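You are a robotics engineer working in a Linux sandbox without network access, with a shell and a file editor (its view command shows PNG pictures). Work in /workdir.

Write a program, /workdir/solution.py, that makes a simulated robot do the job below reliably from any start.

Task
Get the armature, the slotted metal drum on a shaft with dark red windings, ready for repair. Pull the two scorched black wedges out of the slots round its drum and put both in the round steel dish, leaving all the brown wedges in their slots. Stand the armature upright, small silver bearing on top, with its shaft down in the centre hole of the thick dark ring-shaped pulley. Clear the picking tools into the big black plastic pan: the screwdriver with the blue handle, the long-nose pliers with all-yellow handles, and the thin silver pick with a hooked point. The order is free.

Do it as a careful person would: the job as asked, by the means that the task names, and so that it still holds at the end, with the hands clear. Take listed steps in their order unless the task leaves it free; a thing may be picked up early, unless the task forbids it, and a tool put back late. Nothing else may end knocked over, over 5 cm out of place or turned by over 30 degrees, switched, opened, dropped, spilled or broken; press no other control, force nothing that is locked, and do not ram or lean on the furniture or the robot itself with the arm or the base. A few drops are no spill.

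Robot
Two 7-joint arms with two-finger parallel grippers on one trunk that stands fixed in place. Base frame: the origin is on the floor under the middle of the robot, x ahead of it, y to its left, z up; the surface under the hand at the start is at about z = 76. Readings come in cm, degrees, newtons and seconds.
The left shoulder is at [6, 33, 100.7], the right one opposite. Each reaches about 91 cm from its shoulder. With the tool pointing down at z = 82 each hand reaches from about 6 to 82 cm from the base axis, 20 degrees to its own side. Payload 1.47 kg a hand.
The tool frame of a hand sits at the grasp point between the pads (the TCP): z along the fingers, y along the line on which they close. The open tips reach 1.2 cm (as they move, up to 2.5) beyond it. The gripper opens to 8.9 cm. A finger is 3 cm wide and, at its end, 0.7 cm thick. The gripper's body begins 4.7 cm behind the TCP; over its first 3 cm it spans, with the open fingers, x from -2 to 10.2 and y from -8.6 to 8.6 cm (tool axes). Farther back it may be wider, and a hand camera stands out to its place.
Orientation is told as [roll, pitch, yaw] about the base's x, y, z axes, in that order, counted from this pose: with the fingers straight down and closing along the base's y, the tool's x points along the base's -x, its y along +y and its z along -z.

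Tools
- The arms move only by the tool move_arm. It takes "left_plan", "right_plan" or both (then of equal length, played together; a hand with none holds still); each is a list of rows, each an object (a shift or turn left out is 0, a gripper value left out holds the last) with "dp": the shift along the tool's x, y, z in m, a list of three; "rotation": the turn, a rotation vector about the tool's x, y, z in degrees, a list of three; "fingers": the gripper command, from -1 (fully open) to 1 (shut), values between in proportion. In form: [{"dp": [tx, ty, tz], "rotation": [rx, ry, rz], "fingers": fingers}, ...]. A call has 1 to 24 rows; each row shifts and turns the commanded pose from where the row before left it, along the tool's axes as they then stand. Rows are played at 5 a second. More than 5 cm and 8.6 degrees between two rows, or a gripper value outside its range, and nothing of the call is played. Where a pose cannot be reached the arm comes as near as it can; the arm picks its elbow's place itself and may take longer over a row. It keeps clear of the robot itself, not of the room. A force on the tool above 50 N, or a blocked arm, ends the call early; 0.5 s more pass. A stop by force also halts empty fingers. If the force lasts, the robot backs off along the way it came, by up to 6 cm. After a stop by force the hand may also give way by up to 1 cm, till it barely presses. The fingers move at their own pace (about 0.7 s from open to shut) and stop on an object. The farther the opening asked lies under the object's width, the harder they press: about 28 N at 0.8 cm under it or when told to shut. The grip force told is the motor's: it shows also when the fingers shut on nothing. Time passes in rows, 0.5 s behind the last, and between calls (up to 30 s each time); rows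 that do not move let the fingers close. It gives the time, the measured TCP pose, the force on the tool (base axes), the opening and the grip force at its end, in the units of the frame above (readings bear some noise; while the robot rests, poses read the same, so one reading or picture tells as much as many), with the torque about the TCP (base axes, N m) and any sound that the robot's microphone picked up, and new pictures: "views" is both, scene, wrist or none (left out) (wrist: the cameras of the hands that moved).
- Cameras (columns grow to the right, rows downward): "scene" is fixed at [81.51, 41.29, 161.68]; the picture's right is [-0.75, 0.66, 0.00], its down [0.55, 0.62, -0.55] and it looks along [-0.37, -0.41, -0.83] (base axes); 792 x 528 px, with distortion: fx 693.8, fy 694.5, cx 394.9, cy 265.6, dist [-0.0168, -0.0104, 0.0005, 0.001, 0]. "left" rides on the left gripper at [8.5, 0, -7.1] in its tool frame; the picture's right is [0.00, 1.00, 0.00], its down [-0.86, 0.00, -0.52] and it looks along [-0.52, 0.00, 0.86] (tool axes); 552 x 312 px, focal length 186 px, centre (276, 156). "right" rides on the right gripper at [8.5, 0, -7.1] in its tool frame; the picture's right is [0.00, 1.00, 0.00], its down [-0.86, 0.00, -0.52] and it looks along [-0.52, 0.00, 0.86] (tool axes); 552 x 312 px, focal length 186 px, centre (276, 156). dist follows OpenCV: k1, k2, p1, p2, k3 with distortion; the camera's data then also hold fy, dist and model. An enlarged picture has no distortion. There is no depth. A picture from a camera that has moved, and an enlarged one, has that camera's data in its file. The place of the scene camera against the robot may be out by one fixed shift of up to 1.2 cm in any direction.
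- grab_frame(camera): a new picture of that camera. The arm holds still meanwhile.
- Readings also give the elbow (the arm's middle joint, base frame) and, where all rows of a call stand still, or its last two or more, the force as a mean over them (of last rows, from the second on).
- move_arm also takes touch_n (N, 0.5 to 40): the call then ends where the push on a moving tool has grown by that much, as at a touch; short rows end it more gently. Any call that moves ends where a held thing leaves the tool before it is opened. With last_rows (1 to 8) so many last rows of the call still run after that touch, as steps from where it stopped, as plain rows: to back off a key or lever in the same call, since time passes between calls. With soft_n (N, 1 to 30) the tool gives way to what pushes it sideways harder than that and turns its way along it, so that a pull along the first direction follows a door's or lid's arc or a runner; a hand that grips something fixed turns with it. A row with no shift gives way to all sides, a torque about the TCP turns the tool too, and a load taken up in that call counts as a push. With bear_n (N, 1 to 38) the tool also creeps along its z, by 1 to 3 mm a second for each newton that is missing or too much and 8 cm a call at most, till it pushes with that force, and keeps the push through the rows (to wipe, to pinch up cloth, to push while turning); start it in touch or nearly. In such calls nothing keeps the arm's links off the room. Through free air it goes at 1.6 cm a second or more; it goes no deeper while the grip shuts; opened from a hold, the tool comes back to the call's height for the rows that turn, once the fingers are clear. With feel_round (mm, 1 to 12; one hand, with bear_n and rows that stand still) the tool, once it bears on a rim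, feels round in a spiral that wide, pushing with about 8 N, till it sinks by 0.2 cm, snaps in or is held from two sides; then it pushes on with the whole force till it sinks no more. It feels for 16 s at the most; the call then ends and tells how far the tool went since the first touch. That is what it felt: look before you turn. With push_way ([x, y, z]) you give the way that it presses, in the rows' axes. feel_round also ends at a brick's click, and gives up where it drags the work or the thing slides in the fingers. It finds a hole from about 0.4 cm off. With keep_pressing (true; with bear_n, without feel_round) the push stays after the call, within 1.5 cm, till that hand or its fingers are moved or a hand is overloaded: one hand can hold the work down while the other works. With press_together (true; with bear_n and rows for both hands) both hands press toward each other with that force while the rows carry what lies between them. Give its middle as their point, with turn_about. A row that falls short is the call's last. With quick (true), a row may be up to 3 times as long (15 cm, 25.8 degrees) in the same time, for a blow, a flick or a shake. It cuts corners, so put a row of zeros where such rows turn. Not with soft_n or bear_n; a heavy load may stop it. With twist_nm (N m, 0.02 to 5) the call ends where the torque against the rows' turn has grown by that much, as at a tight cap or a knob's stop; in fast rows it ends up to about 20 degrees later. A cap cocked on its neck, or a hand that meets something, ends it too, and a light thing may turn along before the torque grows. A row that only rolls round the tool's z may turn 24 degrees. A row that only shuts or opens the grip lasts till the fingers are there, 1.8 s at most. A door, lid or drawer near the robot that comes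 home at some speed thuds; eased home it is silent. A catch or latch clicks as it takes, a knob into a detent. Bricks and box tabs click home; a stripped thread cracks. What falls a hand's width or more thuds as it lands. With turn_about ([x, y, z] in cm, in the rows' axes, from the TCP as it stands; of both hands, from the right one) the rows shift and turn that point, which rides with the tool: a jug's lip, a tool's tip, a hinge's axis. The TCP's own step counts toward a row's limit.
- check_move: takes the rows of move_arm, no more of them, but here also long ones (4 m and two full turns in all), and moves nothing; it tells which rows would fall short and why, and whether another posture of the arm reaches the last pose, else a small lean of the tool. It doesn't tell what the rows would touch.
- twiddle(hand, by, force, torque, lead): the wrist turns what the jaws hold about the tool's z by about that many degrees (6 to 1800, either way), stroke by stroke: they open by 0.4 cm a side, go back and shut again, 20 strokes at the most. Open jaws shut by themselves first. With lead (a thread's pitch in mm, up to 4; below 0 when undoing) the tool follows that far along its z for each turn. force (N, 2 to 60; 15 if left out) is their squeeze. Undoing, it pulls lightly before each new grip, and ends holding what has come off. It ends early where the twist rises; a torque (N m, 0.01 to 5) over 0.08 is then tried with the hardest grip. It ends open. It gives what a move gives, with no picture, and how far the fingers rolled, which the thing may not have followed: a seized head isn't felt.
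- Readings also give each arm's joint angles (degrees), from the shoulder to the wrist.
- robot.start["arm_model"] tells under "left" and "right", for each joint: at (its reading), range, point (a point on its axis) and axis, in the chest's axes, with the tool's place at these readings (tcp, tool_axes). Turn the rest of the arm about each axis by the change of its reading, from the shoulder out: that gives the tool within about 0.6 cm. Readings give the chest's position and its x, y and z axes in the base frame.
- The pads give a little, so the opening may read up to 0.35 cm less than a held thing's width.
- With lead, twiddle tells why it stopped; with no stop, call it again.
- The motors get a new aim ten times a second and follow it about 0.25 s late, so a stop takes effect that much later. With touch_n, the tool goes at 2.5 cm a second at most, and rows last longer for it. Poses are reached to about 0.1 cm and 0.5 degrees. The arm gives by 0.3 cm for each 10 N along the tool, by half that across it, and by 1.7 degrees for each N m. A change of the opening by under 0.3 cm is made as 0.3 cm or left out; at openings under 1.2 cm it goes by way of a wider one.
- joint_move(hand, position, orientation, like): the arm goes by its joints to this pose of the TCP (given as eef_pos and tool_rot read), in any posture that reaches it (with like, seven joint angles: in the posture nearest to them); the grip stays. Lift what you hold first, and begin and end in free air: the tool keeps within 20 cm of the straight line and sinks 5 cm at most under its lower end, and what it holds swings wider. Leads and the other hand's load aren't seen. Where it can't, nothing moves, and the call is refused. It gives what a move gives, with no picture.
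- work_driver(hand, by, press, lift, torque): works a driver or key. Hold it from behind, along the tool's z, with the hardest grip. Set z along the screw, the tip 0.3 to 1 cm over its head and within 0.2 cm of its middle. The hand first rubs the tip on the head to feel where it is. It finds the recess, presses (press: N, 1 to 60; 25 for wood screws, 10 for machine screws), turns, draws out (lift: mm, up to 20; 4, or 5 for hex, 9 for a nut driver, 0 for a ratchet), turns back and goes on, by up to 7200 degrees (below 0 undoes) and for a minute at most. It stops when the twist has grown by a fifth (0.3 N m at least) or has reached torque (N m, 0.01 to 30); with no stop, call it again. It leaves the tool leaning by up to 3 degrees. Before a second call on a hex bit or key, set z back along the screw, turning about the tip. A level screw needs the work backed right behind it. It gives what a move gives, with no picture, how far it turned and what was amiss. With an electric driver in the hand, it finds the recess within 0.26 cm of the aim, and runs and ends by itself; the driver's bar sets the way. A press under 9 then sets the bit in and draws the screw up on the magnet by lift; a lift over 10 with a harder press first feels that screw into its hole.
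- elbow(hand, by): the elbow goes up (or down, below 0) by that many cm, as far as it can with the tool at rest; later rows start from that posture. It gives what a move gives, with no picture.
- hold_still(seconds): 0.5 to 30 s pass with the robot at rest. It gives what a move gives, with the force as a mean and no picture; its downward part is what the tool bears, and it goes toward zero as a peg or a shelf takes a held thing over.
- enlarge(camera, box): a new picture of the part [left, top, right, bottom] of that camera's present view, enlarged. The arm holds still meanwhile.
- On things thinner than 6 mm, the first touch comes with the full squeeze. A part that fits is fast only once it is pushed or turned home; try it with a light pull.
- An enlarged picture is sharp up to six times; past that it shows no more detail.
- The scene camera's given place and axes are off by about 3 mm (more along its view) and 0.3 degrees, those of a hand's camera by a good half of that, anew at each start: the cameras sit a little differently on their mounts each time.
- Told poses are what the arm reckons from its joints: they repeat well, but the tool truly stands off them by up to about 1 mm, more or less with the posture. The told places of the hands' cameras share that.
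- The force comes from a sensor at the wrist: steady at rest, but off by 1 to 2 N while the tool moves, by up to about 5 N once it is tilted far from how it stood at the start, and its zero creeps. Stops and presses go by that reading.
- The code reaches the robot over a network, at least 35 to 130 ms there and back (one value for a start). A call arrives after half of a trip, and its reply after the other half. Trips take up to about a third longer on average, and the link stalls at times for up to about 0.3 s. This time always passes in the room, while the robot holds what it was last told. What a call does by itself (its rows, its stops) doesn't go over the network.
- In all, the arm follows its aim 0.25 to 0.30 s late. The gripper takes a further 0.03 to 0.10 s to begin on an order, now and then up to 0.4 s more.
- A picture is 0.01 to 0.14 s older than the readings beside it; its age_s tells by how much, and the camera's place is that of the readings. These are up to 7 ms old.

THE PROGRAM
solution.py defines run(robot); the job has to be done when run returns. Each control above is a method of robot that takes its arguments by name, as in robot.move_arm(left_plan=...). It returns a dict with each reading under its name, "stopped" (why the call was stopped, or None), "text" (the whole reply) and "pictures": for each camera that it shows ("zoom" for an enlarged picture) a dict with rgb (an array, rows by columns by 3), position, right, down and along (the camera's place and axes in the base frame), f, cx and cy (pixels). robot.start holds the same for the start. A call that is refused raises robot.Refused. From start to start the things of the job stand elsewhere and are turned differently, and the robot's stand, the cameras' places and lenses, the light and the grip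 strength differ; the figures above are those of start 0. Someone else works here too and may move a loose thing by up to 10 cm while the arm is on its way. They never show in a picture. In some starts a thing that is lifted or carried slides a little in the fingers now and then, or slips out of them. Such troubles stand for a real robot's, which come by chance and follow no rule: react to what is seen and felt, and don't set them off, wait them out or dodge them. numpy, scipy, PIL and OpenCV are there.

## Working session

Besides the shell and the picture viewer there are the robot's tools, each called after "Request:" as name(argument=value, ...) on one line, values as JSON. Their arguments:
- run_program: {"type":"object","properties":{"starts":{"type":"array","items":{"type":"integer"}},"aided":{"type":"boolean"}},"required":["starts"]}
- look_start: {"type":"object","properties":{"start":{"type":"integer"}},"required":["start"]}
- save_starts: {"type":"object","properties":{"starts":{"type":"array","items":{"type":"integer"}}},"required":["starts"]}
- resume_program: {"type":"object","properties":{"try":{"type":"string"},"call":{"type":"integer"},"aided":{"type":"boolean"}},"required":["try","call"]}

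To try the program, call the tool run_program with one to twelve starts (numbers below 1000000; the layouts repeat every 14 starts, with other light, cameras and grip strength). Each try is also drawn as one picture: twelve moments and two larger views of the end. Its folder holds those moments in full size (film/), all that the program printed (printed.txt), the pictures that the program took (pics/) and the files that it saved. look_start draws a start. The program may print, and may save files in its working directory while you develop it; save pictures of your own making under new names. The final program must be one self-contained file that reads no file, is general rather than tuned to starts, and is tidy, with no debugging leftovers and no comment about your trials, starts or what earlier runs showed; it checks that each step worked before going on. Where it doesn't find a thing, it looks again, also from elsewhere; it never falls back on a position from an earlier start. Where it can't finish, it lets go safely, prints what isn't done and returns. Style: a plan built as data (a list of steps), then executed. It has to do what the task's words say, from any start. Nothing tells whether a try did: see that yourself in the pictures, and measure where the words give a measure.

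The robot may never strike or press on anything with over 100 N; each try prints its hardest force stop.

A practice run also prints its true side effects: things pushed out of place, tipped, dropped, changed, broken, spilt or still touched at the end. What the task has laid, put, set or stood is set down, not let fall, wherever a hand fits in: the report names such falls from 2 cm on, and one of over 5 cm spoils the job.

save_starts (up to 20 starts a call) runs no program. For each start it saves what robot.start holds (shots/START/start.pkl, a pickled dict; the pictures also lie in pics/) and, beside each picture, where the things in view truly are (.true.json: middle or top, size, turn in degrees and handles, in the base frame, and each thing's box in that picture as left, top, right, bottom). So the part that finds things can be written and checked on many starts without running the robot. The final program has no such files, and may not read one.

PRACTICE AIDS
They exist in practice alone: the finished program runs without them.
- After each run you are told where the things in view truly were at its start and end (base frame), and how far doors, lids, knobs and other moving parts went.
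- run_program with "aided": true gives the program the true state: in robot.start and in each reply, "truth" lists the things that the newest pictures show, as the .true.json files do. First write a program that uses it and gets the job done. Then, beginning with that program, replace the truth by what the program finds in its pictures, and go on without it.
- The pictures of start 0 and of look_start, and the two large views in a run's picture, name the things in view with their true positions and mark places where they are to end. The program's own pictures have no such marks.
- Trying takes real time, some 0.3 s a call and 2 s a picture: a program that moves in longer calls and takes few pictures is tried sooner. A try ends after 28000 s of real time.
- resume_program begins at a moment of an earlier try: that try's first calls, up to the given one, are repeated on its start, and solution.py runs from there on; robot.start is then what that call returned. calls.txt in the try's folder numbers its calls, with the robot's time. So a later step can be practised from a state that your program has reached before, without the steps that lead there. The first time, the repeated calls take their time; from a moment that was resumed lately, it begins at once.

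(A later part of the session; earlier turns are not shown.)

Request:
run_program(starts=[221,222,223,224,225,226,227])

```text
start 221: the program ran to its end; ended at 547 s after 271 calls; force stops 0; side effects: none; picture: runs/048_start221/film.png
truly, at the start (base frame, cm): scorched slot wedge middle [69.1, 0.2, 83.7], turned -132.0 degrees; steel parts dish middle [40.1, -37.0, 78.1], turned 112.0 degrees; scorched slot wedge middle [66.6, 2.0, 83.3], turned -132.0 degrees; armature middle [67.7, 0.2, 80.2], turned -132.0 degrees; pulley bore top [80.2, 3.1, 76.8], turned -90.0 degrees; screwdriver middle [72.0, -20.1, 77.8], turned 17.0 degrees; drain pan middle [35.0, -7.5, 78.9], turned -60.0 degrees; long nose pliers middle [74.5, -24.1, 77.0], turned 14.0 degrees; hook pick middle [64.7, 6.9, 76.9], turned -32.0 degrees; compressor shaft middle [62.6, 20.4, 87.8], turned to -0.0 degrees (shut 0.0, open 360.0); socket wrench middle [58.4, 10.0, 76.8], turned 4.0 degrees; compressor middle [63.0, 21.1, 82.0], turned -90.0 degrees; armature bearing middle [65.4, -2.4, 82.9], turned to -0.0 degrees (shut 0.0, open 360.0); cold chisel middle [67.9, 13.4, 77.0], turned 1.0 degrees; slot wedge middle [70.4, 0.2, 82.4], turned -132.0 degrees; 8 mm spanner middle [71.1, 7.4, 76.7], turned 147.0 degrees
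truly, at the end (base frame, cm): steel parts dish middle [40.1, -37.0, 78.1], turned 112.0 degrees; armature middle [80.6, 2.8, 82.3], turned 26.0 degrees; screwdriver middle [33.3, -9.0, 77.7], turned -68.0 degrees; drain pan middle [35.0, -7.5, 78.9], turned -59.0 degrees; long nose pliers middle [37.6, -7.9, 76.9], turned -61.0 degrees; hook pick middle [31.6, -9.5, 76.8], turned -60.0 degrees
truly, parts that move: compressor shaft turns from 0 (shut) to 360 (open) degrees: -0 at the start, -0 to -0 on the way, -0 at the end; armature bearing turns from 0 (shut) to 360 (open) degrees: -0 at the start, -0.1 to 6.5 on the way, 6.5 at the end; long nose pliers handle turns from 0 (shut) to 32 (open) degrees: 0 at the start, 0 to 0 on the way, 0 at the end; puller tip slides from -50 (shut) to 20 (open) mm: -0 at the start, -0 to -0 on the way, -0 at the end; puller right jaw turns from -8 (shut) to 30 (open) degrees: -0 at the start, -0 to -0 on the way, -0 at the end; pulley bearing turns from 0 (shut) to 360 (open) degrees: -0 at the start, -0 to -0 on the way, -0 at the end; puller screw turns from 0 (shut) to 360 (open) degrees: -0 at the start, -0 to -0 on the way, -0 at the end
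The job is done.

start 222: the program ran to its end; ended at 526 s after 266 calls; force stops 0; side effects: none; picture: runs/048_start222/film.png
truly, at the start (base frame, cm): scorched slot wedge middle [64.1, 0.1, 83.7], turned -132.0 degrees; steel parts dish middle [32.1, -38.9, 78.1], turned 85.0 degrees; scorched slot wedge middle [61.6, 2.0, 83.3], turned -132.0 degrees; armature middle [62.7, 0.2, 80.2], turned -132.0 degrees; pulley bore top [75.2, 3.1, 76.8], turned -90.0 degrees; screwdriver middle [67.0, -20.1, 77.8], turned 17.0 degrees; drain pan middle [33.7, 6.3, 78.9], turned -72.0 degrees; long nose pliers middle [69.5, -24.1, 77.0], turned 14.0 degrees; hook pick middle [59.7, 6.9, 76.9], turned -32.0 degrees; compressor shaft middle [57.6, 20.4, 87.8], turned to -0.0 degrees (shut 0.0, open 360.0); compressor middle [58.0, 21.1, 82.0], turned -90.0 degrees; socket wrench middle [53.4, 10.0, 76.8], turned 4.0 degrees; armature bearing middle [60.4, -2.4, 82.9], turned to -0.0 degrees (shut 0.0, open 360.0); cold chisel middle [62.9, 13.3, 77.0], turned 1.0 degrees; wire scrap middle [54.5, -1.6, 76.6], turned -82.0 degrees; 8 mm spanner middle [66.1, 7.4, 76.7], turned 147.0 degrees
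truly, at the end (base frame, cm): scorched slot wedge middle [32.5, -36.5, 77.6], turned 101.0 degrees; steel parts dish middle [32.1, -38.9, 78.1], turned 85.0 degrees; scorched slot wedge middle [32.4, -41.2, 77.6], turned -88.0 degrees; armature middle [74.9, 3.0, 82.3], turned 26.0 degrees; screwdriver middle [31.7, 5.3, 77.7], turned -76.0 degrees; drain pan middle [33.6, 6.2, 78.9], turned -71.0 degrees; long nose pliers middle [36.1, 5.5, 76.9], turned -71.0 degrees; hook pick middle [29.6, 5.1, 76.8], turned -70.0 degrees
truly, parts that move: compressor shaft turns from 0 (shut) to 360 (open) degrees: -0 at the start, -0 to -0 on the way, -0 at the end; armature bearing turns from 0 (shut) to 360 (open) degrees: -0 at the start, -0.5 to 2.5 on the way, 2.5 at the end; long nose pliers handle turns from 0 (shut) to 32 (open) degrees: 0 at the start, 0 to 0 on the way, 0 at the end; puller tip slides from -50 (shut) to 20 (open) mm: -0 at the start, -0 to -0 on the way, -0 at the end; puller right jaw turns from -8 (shut) to 30 (open) degrees: -0 at the start, -0 to -0 on the way, -0 at the end; pulley bearing turns from 0 (shut) to 360 (open) degrees: -0 at the start, -0 to -0 on the way, 0 at the end; puller left jaw turns from -8 (shut) to 30 (open) degrees: -0 at the start, -0 to -0 on the way, -0 at the end; puller screw turns from 0 (shut) to 360 (open) degrees: -0 at the start, -0 to -0 on the way, -0 at the end
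The job is done.

start 223: the program ran to its end; ended at 1502 s after 657 calls; force stops 0; side effects: none; picture: runs/048_start223/film.png
truly, at the start (base frame, cm): scorched slot wedge middle [64.1, 5.1, 83.7], turned -132.0 degrees; steel parts dish middle [42.2, -38.0, 78.1], turned -90.0 degrees; scorched slot wedge middle [61.6, 7.0, 83.3], turned -132.0 degrees; armature middle [62.7, 5.2, 80.2], turned -132.0 degrees; pulley bore top [75.2, 8.1, 76.8], turned -90.0 degrees; screwdriver middle [67.0, -15.1, 77.8], turned 17.0 degrees; drain pan middle [33.1, 28.7, 78.9], turned -75.0 degrees; long nose pliers middle [69.5, -19.1, 77.0], turned 14.0 degrees; hook pick middle [59.7, 11.9, 76.9], turned -32.0 degrees; compressor shaft middle [57.6, 25.4, 87.8], turned to -0.0 degrees (shut 0.0, open 360.0); armature bearing middle [60.4, 2.6, 82.9], turned to -0.0 degrees (shut 0.0, open 360.0); socket wrench middle [53.4, 15.0, 76.8], turned 4.0 degrees; compressor middle [58.0, 26.1, 82.0], turned -90.0 degrees; wire scrap middle [54.5, 3.4, 76.6], turned -82.0 degrees; long nose pliers handle middle [68.2, -17.8, 77.0], turned to 0.0 degrees (shut 0.0, open 32.0); cold chisel middle [62.9, 18.3, 77.0], turned 1.0 degrees
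truly, at the end (base frame, cm): steel parts dish middle [42.2, -38.0, 78.1], turned -90.0 degrees; armature middle [75.0, 8.0, 82.3], turned 23.0 degrees; screwdriver middle [30.4, 27.8, 77.7], turned 115.0 degrees; drain pan middle [32.8, 28.6, 78.9], turned -75.0 degrees; long nose pliers middle [35.3, 27.3, 76.9], turned -77.0 degrees; hook pick middle [28.7, 27.3, 77.1], turned -74.0 degrees
truly, parts that move: compressor shaft turns from 0 (shut) to 360 (open) degrees: -0 at the start, -0 to -0 on the way, -0 at the end; armature bearing turns from 0 (shut) to 360 (open) degrees: -0 at the start, -0.7 to 8.6 on the way, 8.6 at the end; long nose pliers handle turns from 0 (shut) to 32 (open) degrees: 0 at the start, 0 to 0 on the way, -0 at the end; puller tip slides from -50 (shut) to 20 (open) mm: -0 at the start, -0 to -0 on the way, -0 at the end; puller right jaw turns from -8 (shut) to 30 (open) degrees: -0 at the start, -0 to -0 on the way, -0 at the end; puller screw turns from 0 (shut) to 360 (open) degrees: -0 at the start, -0 to -0 on the way, -0 at the end; pulley bearing turns from 0 (shut) to 360 (open) degrees: -0 at the start, -0 to -0 on the way, -0 at the end; puller left jaw turns from -8 (shut) to 30 (open) degrees: -0 at the start, -0 to -0 on the way, -0 at the end
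Lost on the way to 'both scorched wedges lie in the dish': a wedge is nowhere to be seen.
Lost on the way to 'both scorched wedges lie in the dish': a wedge is nowhere to be seen.
Lost on the way to 'both scorched wedges still lie in the dish': a wedge is nowhere to be seen.
Lost on the way to 'both scorched wedges still lie in the dish': a wedge is nowhere to be seen.
Lost on the way to 'both scorched wedges lie in the dish': a wedge is nowhere to be seen.
Lost on the way to 'both scorched wedges lie in the dish': a wedge is nowhere to be seen.
Setback on the way to 'the pick lies in the pan': the pick has been moved.
Setback on the way to 'the pick lies in the pan': the pick has been moved.
Lost on the way to 'the pick lies in the pan': the pick is nowhere to be seen.
Lost on the way to 'both scorched wedges still lie in the dish': a wedge is nowhere to be seen.
Lost on the way to 'both scorched wedges still lie in the dish': a wedge is nowhere to be seen.
Not done: both scorched wedges lie in the dish; both scorched wedges still lie in the dish.

start 224: the program ran to its end; ended at 537 s after 275 calls; force stops 0; side effects: none; picture: runs/048_start224/film.png
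truly, at the start (base frame, cm): scorched slot wedge middle [64.1, 5.1, 83.7], turned -132.0 degrees; steel parts dish middle [32.8, -11.6, 78.1], turned 37.0 degrees; scorched slot wedge middle [61.6, 7.0, 83.3], turned -132.0 degrees; armature middle [62.7, 5.2, 80.2], turned -132.0 degrees; pulley bore top [75.2, 8.1, 76.8], turned -90.0 degrees; screwdriver middle [67.0, -15.1, 77.8], turned 17.0 degrees; drain pan middle [28.6, 16.3, 78.9], turned -176.0 degrees; long nose pliers middle [69.5, -19.1, 77.0], turned 14.0 degrees; hook pick middle [59.7, 11.9, 76.9], turned -32.0 degrees; compressor shaft middle [57.6, 25.4, 87.8], turned to -0.0 degrees (shut 0.0, open 360.0); armature bearing middle [60.4, 2.6, 82.9], turned to -0.0 degrees (shut 0.0, open 360.0); wire scrap middle [54.5, 3.4, 76.6], turned -82.0 degrees; deep socket middle [64.2, -4.5, 77.3], turned -129.0 degrees; extension bar middle [61.4, -0.6, 77.0], turned -164.0 degrees; long nose pliers handle middle [68.2, -17.8, 77.0], turned to 0.0 degrees (shut 0.0, open 32.0); socket wrench middle [53.4, 15.0, 76.8], turned 4.0 degrees
truly, at the end (base frame, cm): steel parts dish middle [32.8, -11.6, 78.1], turned 37.0 degrees; armature middle [74.8, 8.0, 82.3], turned 25.0 degrees; screwdriver middle [28.5, 18.4, 77.7], turned 11.0 degrees; drain pan middle [28.7, 16.4, 78.9], turned -177.0 degrees; long nose pliers middle [30.8, 12.8, 76.9], turned 0.0 degrees; hook pick middle [27.9, 21.1, 76.8], turned 3.0 degrees
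truly, parts that move: compressor shaft turns from 0 (shut) to 360 (open) degrees: -0 at the start, -0 to -0 on the way, -0 at the end; armature bearing turns from 0 (shut) to 360 (open) degrees: -0 at the start, -0.4 to 3.9 on the way, 3.8 at the end; long nose pliers handle turns from 0 (shut) to 32 (open) degrees: 0 at the start, 0 to 0 on the way, 0 at the end; puller tip slides from -50 (shut) to 20 (open) mm: -0 at the start, -0 to -0 on the way, -0 at the end; puller right jaw turns from -8 (shut) to 30 (open) degrees: -0 at the start, -0 to -0 on the way, -0 at the end; pulley bearing turns from 0 (shut) to 360 (open) degrees: -0 at the start, -0 to -0 on the way, -0 at the end; puller left jaw turns from -8 (shut) to 30 (open) degrees: -0 at the start, -0 to -0 on the way, -0 at the end; puller screw turns from 0 (shut) to 360 (open) degrees: -0 at the start, -0 to -0 on the way, -0 at the end
The job is done.

start 225: the program ran to its end; ended at 2378 s after 1556 calls; force stops 0; side effects: none; picture: runs/048_start225/film.png
truly, at the start (base frame, cm): scorched slot wedge middle [64.1, 0.1, 83.7], turned -132.0 degrees; steel parts dish middle [31.1, -40.3, 78.1], turned -18.0 degrees; scorched slot wedge middle [61.6, 2.0, 83.3], turned -132.0 degrees; armature middle [62.7, 0.2, 80.2], turned -132.0 degrees; pulley bore top [75.2, 3.1, 76.8], turned -90.0 degrees; screwdriver middle [67.0, -20.1, 77.8], turned 17.0 degrees; drain pan middle [30.7, -9.6, 78.9], turned -2.0 degrees; long nose pliers middle [69.5, -24.1, 77.0], turned 14.0 degrees; hook pick middle [59.7, 6.9, 76.9], turned -32.0 degrees; compressor shaft middle [57.6, 20.4, 87.8], turned to -0.0 degrees (shut 0.0, open 360.0); socket wrench middle [53.4, 10.0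, 76.8], turned 4.0 degrees; compressor middle [58.0, 21.1, 82.0], turned -90.0 degrees; armature bearing middle [60.4, -2.4, 82.9], turned to -0.0 degrees (shut 0.0, open 360.0); slot wedge middle [65.4, 0.2, 82.4], turned -132.0 degrees; cold chisel middle [62.9, 13.3, 77.0], turned 1.0 degrees; long nose pliers handle middle [68.2, -22.8, 77.0], turned to 0.0 degrees (shut 0.0, open 32.0)
truly, at the end (base frame, cm): scorched slot wedge middle [73.5, 4.4, 80.2], turned -76.0 degrees; steel parts dish middle [31.1, -40.3, 78.1], turned -18.0 degrees; armature middle [73.3, 0.0, 82.3], turned -152.0 degrees; screwdriver middle [31.1, -8.3, 77.7], turned 178.0 degrees; drain pan middle [30.7, -9.5, 78.9], turned -2.0 degrees; long nose pliers middle [32.1, -13.4, 76.9], turned -3.0 degrees; hook pick middle [30.9, -5.7, 76.8], turned 179.0 degrees
truly, parts that move: compressor shaft turns from 0 (shut) to 360 (open) degrees: -0 at the start, -0 to -0 on the way, -0 at the end; armature bearing turns from 0 (shut) to 360 (open) degrees: -0 at the start, -91.4 to -0 on the way, -91 at the end; long nose pliers handle turns from 0 (shut) to 32 (open) degrees: 0 at the start, 0 to 0 on the way, 0 at the end; puller tip slides from -50 (shut) to 20 (open) mm: -0 at the start, -0 to -0 on the way, 0 at the end; puller right jaw turns from -8 (shut) to 30 (open) degrees: -0 at the start, -0 to -0 on the way, 0 at the end; pulley bearing turns from 0 (shut) to 360 (open) degrees: -0 at the start, -0.1 to -0 on the way, -0.1 at the end; puller screw turns from 0 (shut) to 360 (open) degrees: -0 at the start, -0 to -0 on the way, -0 at the end; puller left jaw turns from -8 (shut) to 30 (open) degrees: -0 at the start, -3.8 to -0 on the way, -3.8 at the end
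Setback on the way to 'the armature stands upright in the pulley': the armature slipped out of the fingers.
Setback on the way to 'the pick lies in the pan': the pick is no longer where it was.
Setback on the way to 'the pick lies in the pan': the pick is no longer where it was.
Not done: both scorched wedges lie in the dish; both scorched wedges still lie in the dish.

start 226: the program ran to its end; ended at 664 s after 361 calls; force stops 0; side effects: screw was pushed out of place; picture: runs/048_start226/film.png
truly, at the start (base frame, cm): scorched slot wedge middle [64.1, 5.1, 83.7], turned -132.0 degrees; steel parts dish middle [35.9, -14.0, 78.1], turned -19.0 degrees; scorched slot wedge middle [61.6, 7.0, 83.3], turned -132.0 degrees; armature middle [62.7, 5.2, 80.2], turned -132.0 degrees; pulley bore top [75.2, 8.1, 76.8], turned -90.0 degrees; screwdriver middle [67.0, -15.1, 77.8], turned 17.0 degrees; drain pan middle [31.1, 25.3, 78.9], turned 52.0 degrees; long nose pliers middle [69.5, -19.1, 77.0], turned 14.0 degrees; hook pick middle [59.7, 11.9, 76.9], turned -32.0 degrees; compressor shaft middle [57.6, 25.4, 87.8], turned to -0.0 degrees (shut 0.0, open 360.0); socket wrench middle [53.4, 15.0, 76.8], turned 4.0 degrees; armature bearing middle [60.4, 2.6, 82.9], turned to -0.0 degrees (shut 0.0, open 360.0); compressor middle [58.0, 26.1, 82.0], turned -90.0 degrees; extension bar middle [61.4, -0.6, 77.0], turned -164.0 degrees; cold chisel middle [62.9, 18.3, 77.0], turned 1.0 degrees; deep socket middle [64.2, -4.5, 77.3], turned -129.0 degrees
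truly, at the end (base frame, cm): steel parts dish middle [35.9, -14.0, 78.1], turned -19.0 degrees; armature middle [74.9, 7.9, 82.3], turned -32.0 degrees; screwdriver middle [29.7, 26.5, 77.7], turned 63.0 degrees; drain pan middle [31.1, 25.3, 78.9], turned 52.0 degrees; long nose pliers middle [35.2, 24.4, 76.9], turned 50.0 degrees; hook pick middle [27.5, 28.4, 76.8], turned 53.0 degrees
truly, parts that move: compressor shaft turns from 0 (shut) to 360 (open) degrees: -0 at the start, -0 to -0 on the way, -0 at the end; armature bearing turns from 0 (shut) to 360 (open) degrees: -0 at the start, -4 to -0 on the way, -4 at the end; long nose pliers handle turns from 0 (shut) to 32 (open) degrees: 0 at the start, 0 to 0 on the way, 0 at the end; puller tip slides from -50 (shut) to 20 (open) mm: -0 at the start, -0 to -0 on the way, -0 at the end; puller right jaw turns from -8 (shut) to 30 (open) degrees: -0 at the start, -0 to -0 on the way, -0 at the end; pulley bearing turns from 0 (shut) to 360 (open) degrees: -0 at the start, -0 to -0 on the way, -0 at the end; puller left jaw turns from -8 (shut) to 30 (open) degrees: -0 at the start, -0 to -0 on the way, -0 at the end; puller screw turns from 0 (shut) to 360 (open) degrees: -0 at the start, -0 to -0 on the way, -0 at the end
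Setback on the way to 'the armature stands upright in the pulley': the armature slipped out of the fingers.
The job is done.

start 227: the program ran to its end; ended at 576 s after 278 calls; force stops 0; side effects: none; picture: runs/048_start227/film.png
truly, at the start (base frame, cm): scorched slot wedge middle [64.1, -4.9, 83.7], turned -132.0 degrees; steel parts dish middle [34.4, -23.5, 78.1], turned -46.0 degrees; scorched slot wedge middle [61.6, -3.0, 83.3], turned -132.0 degrees; armature middle [62.7, -4.8, 80.2], turned -132.0 degrees; pulley bore top [75.2, -1.9, 76.8], turned -90.0 degrees; screwdriver middle [67.0, -25.1, 77.8], turned 17.0 degrees; drain pan middle [33.3, 24.6, 78.9], turned -89.0 degrees; long nose pliers middle [69.5, -29.1, 77.0], turned 14.0 degrees; hook pick middle [59.7, 1.9, 76.9], turned -32.0 degrees; compressor shaft middle [57.6, 15.4, 87.8], turned to -0.0 degrees (shut 0.0, open 360.0); compressor middle [58.0, 16.1, 82.0], turned -90.0 degrees; socket wrench middle [53.4, 5.0, 76.8], turned 4.0 degrees; slot wedge middle [64.2, -3.2, 82.9], turned -132.0 degrees; armature bearing middle [60.4, -7.4, 82.9], turned to -0.0 degrees (shut 0.0, open 360.0); cold chisel middle [62.9, 8.3, 77.0], turned 1.0 degrees; 8 mm spanner middle [66.1, 2.4, 76.7], turned 147.0 degrees
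truly, at the end (base frame, cm): scorched slot wedge middle [35.0, -21.5, 77.6], turned 92.0 degrees; steel parts dish middle [34.4, -23.5, 78.1], turned -46.0 degrees; armature middle [75.2, -2.1, 82.3], turned 29.0 degrees; pulley bore top [75.2, -1.9, 76.8], turned -90.0 degrees; screwdriver middle [31.4, 24.4, 77.7], turned 100.0 degrees; drain pan middle [33.3, 24.7, 78.9], turned -90.0 degrees; long nose pliers middle [37.0, 26.4, 76.9], turned 90.0 degrees; hook pick middle [29.2, 24.6, 76.8], turned -89.0 degrees
truly, parts that move: compressor shaft turns from 0 (shut) to 360 (open) degrees: -0 at the start, -0 to -0 on the way, -0 at the end; armature bearing turns from 0 (shut) to 360 (open) degrees: -0 at the start, -0.3 to -0 on the way, -0.3 at the end; long nose pliers handle turns from 0 (shut) to 32 (open) degrees: 0 at the start, 0 to 0 on the way, 0 at the end; puller tip slides from -50 (shut) to 20 (open) mm: -0 at the start, -0 to -0 on the way, -0 at the end; puller right jaw turns from -8 (shut) to 30 (open) degrees: -0 at the start, -0 to -0 on the way, -0 at the end; pulley bearing turns from 0 (shut) to 360 (open) degrees: -0 at the start, -0 to -0 on the way, -0 at the end; puller screw turns from 0 (shut) to 360 (open) degrees: -0 at the start, -0 to -0 on the way, -0 at the end
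The job is done.
```

```bash
cd /workdir; ls; ls runs | tail -20; cat runs/048_start223/printed.txt; echo ----; cat runs/048_start225/printed.txt; echo ---; cat runs/048_start226/printed.txt; wc -l src/*.py
```

```text
build.sh
dev
pics
runs
shots
solution.py
src
start0
039_start220
040_start220
041_start220
042_start220
043_start220
044_start112
045_start13
046_start10
046_start11
046_start4
047_start10
048_start221
048_start222
048_start223
048_start224
048_start225
048_start226
048_start227
looseset.pkl
wset.pkl
Lost on the way to 'both scorched wedges lie in the dish': a wedge is nowhere to be seen.
Lost on the way to 'both scorched wedges lie in the dish': a wedge is nowhere to be seen.
Lost on the way to 'both scorched wedges still lie in the dish': a wedge is nowhere to be seen.
Lost on the way to 'both scorched wedges still lie in the dish': a wedge is nowhere to be seen.
Lost on the way to 'both scorched wedges lie in the dish': a wedge is nowhere to be seen.
Lost on the way to 'both scorched wedges lie in the dish': a wedge is nowhere to be seen.
Setback on the way to 'the pick lies in the pan': the pick has been moved.
Setback on the way to 'the pick lies in the pan': the pick has been moved.
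Lost on the way to 'the pick lies in the pan': the pick is nowhere to be seen.
Lost on the way to 'both scorched wedges still lie in the dish': a wedge is nowhere to be seen.
Lost on the way to 'both scorched wedges still lie in the dish': a wedge is nowhere to be seen.
Not done: both scorched wedges lie in the dish; both scorched wedges still lie in the dish.
----
Setback on the way to 'the armature stands upright in the pulley': the armature slipped out of the fingers.
Setback on the way to 'the pick lies in the pan': the pick is no longer where it was.
Setback on the way to 'the pick lies in the pan': the pick is no longer where it was.
Not done: both scorched wedges lie in the dish; both scorched wedges still lie in the dish.
---
Setback on the way to 'the armature stands upright in the pulley': the armature slipped out of the fingers.
The job is done.
  133 src/a_geom.py
  121 src/b_kin.py
  168 src/c_rig.py
  352 src/d_vision.py
  178 src/e_armature.py
  254 src/f_routes.py
  293 src/g_eyes.py
  334 src/h_job.py
   47 src/i_plan.py
 1880 total
```

```bash
cd /workdir; cat src/h_job.py
```

```text
# --------------------------------------------------------------------------- the work

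ARMATURE_WEIGHT = 5.0
LANES = {"screwdriver": (0.0, 1.2), "pliers": (1.8, -3.0), "pick": (0.0, 4.4)}     # along and across the pan

Load = namedtuple("Load", "name hand width trail")      # the trail leads from where the thing can be put back


def berths(name, holder, occupied):
    """The poses in which a thing's middle may be laid in the pan or the dish."""
    if name == "wedge":
        spot = at_height(holder.p, DISH_FLOOR) + 2.2 * heading(-90 + 180 * occupied)
        return [Pose(spot, turn(UP, yaw)) for yaw in range(0, 360, 45)]
    R = turn(UP, wrap(azimuth_of(holder.R[:, 0]) - 45, 180) + 45)
    along, across = LANES[name]
    lane = at_height(holder.p, TABLE + 0.4) + across * R[:, 1]
    return [Pose(lane + along * way[:, 0], way) for way in (R, rolled(R))]


class Job:
    """The checks and actions that the steps of the plan are made of."""

    def __init__(self, robot):
        self.rig = Rig(robot)
        self.eyes = Eyes(self.rig)
        self.load = None
        self.tried = []             # the ways begun so far; a new try prefers another
        self.pulled = 0             # wedges that are out of their slots,
        self.in_dish = 0            # and that were last seen in the dish
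        self.tried_slots = []       # directions from the armature's axis in which the fingers have been at work
        self.mishaps = []           # where a wedge may lie loose, the latest place first

    # ----- shared moves

    def begin(self, topic, routes):
        """Bring a hand to the start of the best route, with the other one out of the way."""
        def repeats(route):
            return self.tried.count((topic, route.hand, route.detail[:-1]))

        routes = [route._replace(cost=route.cost + 3 * repeats(route)) for route in routes]
        route = self.rig.begin(routes, lambda route: self.rig.park(OTHER[route.hand]))
        self.tried.append((topic, route.hand, route.detail[:-1]))
        return route

    def feel(self, hand, pose, force=3.0, step=0.3):
        """Creep to a pose; gives how far short of it a touch ended the move."""
        self.rig.slide(hand, [pose], step=step, swing=3.0, touch_n=force)
        return float(np.linalg.norm(self.rig.pose(hand).p - pose.p))

    def approach(self, hand, pose):
        if self.feel(hand, pose, 4.0, 1.5) > 1.0:
            raise Setback("the hand met something on its way")

    def clasp(self, hand, width, slack):
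        got = self.rig.set_opening(hand, 0)
        if abs(got - width) > slack:
            self.rig.set_opening(hand, got + 1.2)
            raise Setback(f"the fingers closed to {got:.2f} cm, not on something {width} cm wide")
        return got

    def note_whereabouts(self):
        """Remember that the load has come down below the hand."""
        below = level(self.rig.pose(self.load.hand).p, TABLE)
        self.eyes.known[self.load.name] = below
        if self.load.name in ("wedge", "armature"):
            self.mishaps.insert(0, below.p)

    def check_hold(self, stopped):
        name, hand, width, _ = self.load
        if "left the tool" in (stopped or "") or self.rig.opening(hand) < 0.6 * width - 0.03:
            self.note_whereabouts()
            self.load = None
            raise Setback(f"the {name} slipped out of the fingers")

    def carry(self, poses, step=2.5):
        hand = self.load.hand
        stopped = self.rig.slide(hand, poses, step=step)
        self.check_hold(stopped)
        if stopped or not self.rig.is_at(hand, poses[-1], within=1.0):
            self.load.trail.extend(poses[:np.argmin([distance(pose, self.rig.pose(hand)) for pose in poses])])
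            raise Setback(f"the carry fell short: {stopped or 'out of reach'}")
        self.load.trail.extend(poses)

    def lower(self, depth, force):
        """Take the load down till it rests, about depth lower; gives by how much it came to rest too high."""
        start = self.rig.pose(self.load.hand)
        self.check_hold(self.rig.slide(self.load.hand, [shifted(start, -(depth + 1.2) * UP)], step=0.35, touch_n=force))
        return depth - start.p[2] + self.rig.pose(self.load.hand).p[2]

    def let_go(self, hand, spread):
        self.rig.set_opening(hand, min(FULL_OPENING, self.rig.opening(hand) + spread))
        self.load = None

    def put_back(self):
        """Take the load back the way it came, and set it down."""
        hand, trail = self.load.hand, self.load.trail
        self.rig.slide(hand, trail[:0:-1], step=1.5, swing=6.0, touch_n=10.0)
        here = self.rig.pose(hand)
        self.feel(hand, Pose(at_height(here.p, TABLE + 1.5), here.R), 3.0)
        self.note_whereabouts()
        self.let_go(hand, 1.3)

    def withdraw(self):
        """Put down what is still held, and bring both hands up clear of everything."""
        if self.load:
            self.put_back()
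        for hand in SIDE:
            here = self.rig.pose(hand)
            if here.p[2] < CRUISE - 1:
                if self.rig.is_gripping(hand):
                    self.let_go(hand, 1.6)
                away = unit(UP - here.R[:, 2]) if here.R[2, 2] < -0.8 else -here.R[:, 2]
                self.rig.slide(hand, [shifted(here, 7 * away)], step=1.5)
                self.rig.rise(hand)

    def lay_in(self, holder, berth):
        """Set the load down at the berth that it has been brought over, following the holder if that has moved."""
        name, hand = self.load.name, self.load.hand
        for _ in range(3 if holder else 0):
            options = berths(name, self.eyes.follow(holder, hand), self.in_dish)
            before, berth = berth, max(options, key=lambda option: option.R[:, 0] @ berth.R[:, 0])
            if flat_distance(before.p, berth.p) < 0.5:
                break
            self.carry([carried(self.rig.pose(hand), before, berth)])
        too_high = self.lower(CARRY + GRIPS[name].sag - berth.p[2], 1.5 if name == "wedge" else 4.0)
        if too_high > 1.8 and name == "wedge":      # so light a touch may be the wavering of the force sensor
            too_high = self.lower(too_high, 2.5)
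        if not -1.1 < too_high < 2.8:
            self.eyes.known.pop(holder, None)
            raise Setback(f"the {name} did not come down where it should")
        if name == "wedge" and not holder:
            self.note_whereabouts()
        self.let_go(hand, 1.4 if name == "wedge" else 0.9)
        self.eyes.known[name] = Pose(berth.p - GRIPS[name].middle * berth.R[:, 0], berth.R)

    # ----- things that lie flat

    def pinch(self, name, hand, grasp, station, floor):
        """Feel down to the bench on both sides of a thing, and shut the fingers on it."""
        rig, grip = self.rig, GRIPS[name]
        width, lever = grip.widths[station], abs(grip.stations[station]) + FINGER_WIDTH / 2
        opening = rig.set_opening(hand, width + grip.spread + lever * np.radians(self.eyes.gapes.get(name, 0)))
        growth = tip_reach(width) - tip_reach(opening)
        on_mat = backed(grasp, -growth)
        self.approach(hand, shifted(on_mat, 3.5 * UP))
        self.feel(hand, shifted(on_mat, -0.9 * UP))
        if MAT + rig.pose(hand).p[2] - on_mat.p[2] > floor + grip.highest:
            raise Setback(f"the fingers did not get down beside the {name}")
        rig.slide(hand, [shifted(backed(rig.pose(hand), growth), -grip.press * UP)])
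        self.load = Load(name, hand, self.clasp(hand, width, grip.slack), [rig.pose(hand)])

    def fetch(self, name, holder):
        """Pick a thing up and lay it in the holder, or half way there if no one hand reaches both."""
        rig, eyes = self.rig, self.eyes
        thing, places = eyes.known[name], berths(name, eyes.recall(holder), self.in_dish)
        dish, armature = eyes.recall("dish"), eyes.known.get("armature")
        try:
            route = self.begin(name, fetch_routes(rig, name, thing, places, dish, armature))
        except OutOfReach:
            holder, spot = None, eyes.bare_spot()
            places = [Pose(spot, turn(UP, yaw)) for yaw in (0, 180)]
            route = self.begin(name, fetch_routes(rig, name, thing, places, dish, armature))
        hand, how = route.hand, route.detail
        berth = max(places, key=lambda place: place.R[:, 0] @ turn(UP, how.yaw) @ thing.R[:, 0])

        rig.set_opening(hand, FULL_OPENING)
        self.approach(hand, route.poses[1])
        seen = eyes.confirm(name, hand)
        swivel = wrap(azimuth_of(seen.R[:, 0]) - azimuth_of(thing.R[:, 0]), SHAPES[name].period)
        if has_moved(thing, seen) or abs(swivel) > 15:
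            raise Setback(f"the {name} has been moved")
        thing = Pose(seen.p, turn(UP, swivel) @ thing.R)
        grasp = flat_grasp(name, thing, how)
        floor = DISH_FLOOR if flat_distance(grasp.p, dish.p) < extent("dish") - 1 else TABLE
        self.pinch(name, hand, grasp, how.station, floor)
        self.carry(flat_carry(name, thing, rig.pose(hand), berth, how.yaw - swivel, dish))
        self.lay_in(holder, berth)

    def tool_is_in_pan(self, name):
        tool, pan = self.eyes.find(name), self.eyes.recall("pan")
        if flat_distance(tool.p, pan.p) < 25:
            pan = self.eyes.find("pan")
        along, across, _ = (tool.p + GRIPS[name].middle * tool.R[:, 0] - pan.p) @ pan.R
        return abs(along) < 9.5 and abs(across) < 6.8

    def clear_tool(self, name):
        self.fetch(name, "pan")

    # ----- the armature

    def seated(self):
        """The pose of the armature in its seat, where it was seen last."""
        return level(self.eyes.known["armature"].p, SEATED)

    def armature_stands(self):
        return self.eyes.is_in_pulley(self.eyes.find("armature"))

    def take_armature(self, route):
        """Grip the armature by its drum and see that it comes up; gives where it lay and the grasp."""
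        rig, hand = self.rig, route.hand
        rig.set_opening(hand, FULL_OPENING)
        self.approach(hand, route.poses[1])
        armature = self.eyes.armature_at(hand, self.eyes.known["armature"], 0.3)
        if has_moved(self.eyes.known["armature"], armature):
            raise Setback("the armature has been moved")
        grasp = drum_grasp(armature, route.detail)
        self.approach(hand, backed(grasp, 5.5))
        unladen = rig.rest(hand)
        if self.feel(hand, grasp) > 0.6:
            raise Setback("the fingers met something on the way down")
        self.load = Load("armature", hand, self.clasp(hand, 2 * DRUM_RADIUS, 0.4), [grasp])
        self.tried_slots, self.eyes.overview = [], []
        self.carry([shifted(grasp, 0.9 * UP)], step=0.3)
        if (unladen - rig.rest(hand))[2] < 0.65 * ARMATURE_WEIGHT:
            raise Setback("the armature slid in the fingers instead of coming up")
        return armature, grasp

    def right_armature(self):
        """Lay the armature down again in the open, in a way from which it can be stood."""
        pulley = self.eyes.recall("pulley")
        route = self.begin("righting", righting_routes(self.rig, self.eyes.known["armature"], pulley))
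        armature, grasp = self.take_armature(route)
        self.carry(tipping_carry(self.rig.arms[route.hand], armature, grasp, pulley, route.detail))
        held = carried(armature, grasp, self.rig.pose(route.hand))
        self.lower(held.p[2] - LYING, 4.0)
        self.let_go(route.hand, FULL_OPENING)
        self.eyes.known["armature"] = Pose(at_height(held.p, LYING), held.R)

    def turn_armature(self, out):
        """Turn the seated armature so that the slot at `out` faces the hands, or as far as one grip goes."""
        route = self.begin("turning", turning_routes(self.rig, self.seated(), self.eyes.known["pulley"], out))
        self.carry(turning_carry(*self.take_armature(route), route.detail.yaw))
        self.lower(0.9, 4.0)
        self.let_go(route.hand, FULL_OPENING)

    def stand_armature(self):
        rig, eyes = self.rig, self.eyes
        if eyes.known["armature"].R[2, 2] < -0.3:
            return self.right_armature()
        wedges, pulley = eyes.wedges(2 - self.pulled), eyes.recall("pulley")
        try:
            route = self.begin("armature", stand_routes(rig, eyes.known["armature"], pulley, wedges))
        except OutOfReach:
            return self.right_armature()
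        hand = route.hand
        armature, grasp = self.take_armature(route)
        self.carry(tipping_carry(rig.arms[hand], armature, grasp, pulley, route.detail))

        pulley = eyes.follow("pulley", hand)
        here = rig.pose(hand)
        held = eyes.armature_at(hand, carried(armature, grasp, here), 1.5)
        held = Pose(held.p, frame(held.R[:, 2], -here.R[:, 2]))
        above = carried(here, held, Pose(at_height(pulley.p, OVER_PULLEY), frame(UP, held.R[:, 0])))
        self.carry([Pose(at_height(here.p, above.p[2]), above.R), above])
        if not -1.1 < self.lower(OVER_PULLEY - SEATED, 4.0) < 1.2:
            eyes.known.pop("pulley")
            raise Setback("the shaft missed the hole")
        self.let_go(hand, FULL_OPENING)
        eyes.known["armature"] = level(pulley.p, SEATED)

    # ----- the wedges

    def dish_holds(self, count):
        if self.pulled >= count:
            self.in_dish = min(self.pulled, self.eyes.wedges_in_dish())
        return self.in_dish >= count

    def loose_wedge(self):
        """Whether a wedge lies loose at the place of some mishap."""
        return any(self.eyes.loose_wedge(place) for place in self.mishaps[:3])

    def clear_wedge(self, _count):
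        """Bring one more wedge to the dish: one that has fallen, else one from its slot."""
        if self.pulled > self.in_dish and self.loose_wedge():
            return self.fetch("wedge", "dish")
        if self.pulled == 2:
            raise Lost("a wedge is nowhere to be seen")
        if not self.armature_stands():
            return self.stand_armature()
        wedges = self.eyes.wedges(1, self.tried_slots)
        if wedges:
            try:
                return self.pull_wedge(wedges[0])
            except OutOfReach:
                self.withdraw()
        elif self.pulled == self.in_dish and self.loose_wedge():
            self.pulled += 1
            return self.fetch("wedge", "dish")
        self.turn_armature(wedges[0] if wedges else heading(WEDGES_FACE + 150))

    def steady(self, hand, other_heading):
        """Take the armature by its bearing, if that is within reach, nudging it toward the middle of the pulley."""
        seat = level(0.4 * self.seated().p + 0.6 * self.eyes.known["pulley"].p, SEATED)
        try:
            route = self.rig.begin(steady_routes(self.rig, hand, seat, other_heading))
        except OutOfReach:
            return
        self.rig.set_opening(hand, 4.4)
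        self.approach(hand, route.poses[1])
        if self.feel(hand, route.poses[2]) > 0.8:
            raise Setback("the fingers met something on the way to the bearing")
        self.clasp(hand, 2.4, 0.45)

    def pull_wedge(self, out):
        rig, eyes = self.rig, self.eyes
        berth = berths("wedge", eyes.recall("dish"), self.in_dish)[0]
        route = self.begin("pull", pull_routes(rig, self.seated(), unit(out * [1, 1, 0]), berth.p))
        hand = route.hand
        rig.set_opening(hand, FULL_OPENING)
        self.approach(hand, route.poses[1])
        self.steady(OTHER[hand], azimuth_of(-out))
        self.tried_slots.append(out)
        slots = eyes.slots_from(hand, 30)
        if not slots or slots[0].score < 0.6 * SURE_OF_WEDGE:
            raise Setback("the wedge is not where it seemed to be")
        out = unit(slots[0].way * [1, 1, 0])
        grasp = wedge_grasp(self.seated(), out, route.detail)
        rig.set_opening(hand, 1.7)
        self.approach(hand, backed(grasp, 1.6))
        self.feel(hand, backed(grasp, -0.8), 1.5, 0.2)
        rig.slide(hand, [backed(rig.pose(hand), 0.14)])
        width = self.clasp(hand, 0.25, 0.19)

        way = wedge_carry(rig.pose(hand), out, berth.p, route.poses[-1].R)
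        rig.slide(hand, way[:1], step=0.2)
        if rig.opening(hand) < 0.5 * width:
            self.mishaps.insert(0, rig.pose(hand).p + 4 * out)
            raise Setback("the fingers slid off the wedge")
        self.pulled, self.load = self.pulled + 1, Load("wedge", hand, width, [])
        self.carry(way[1:])
        self.load.trail.clear()
        self.lay_in("dish", berth)
```

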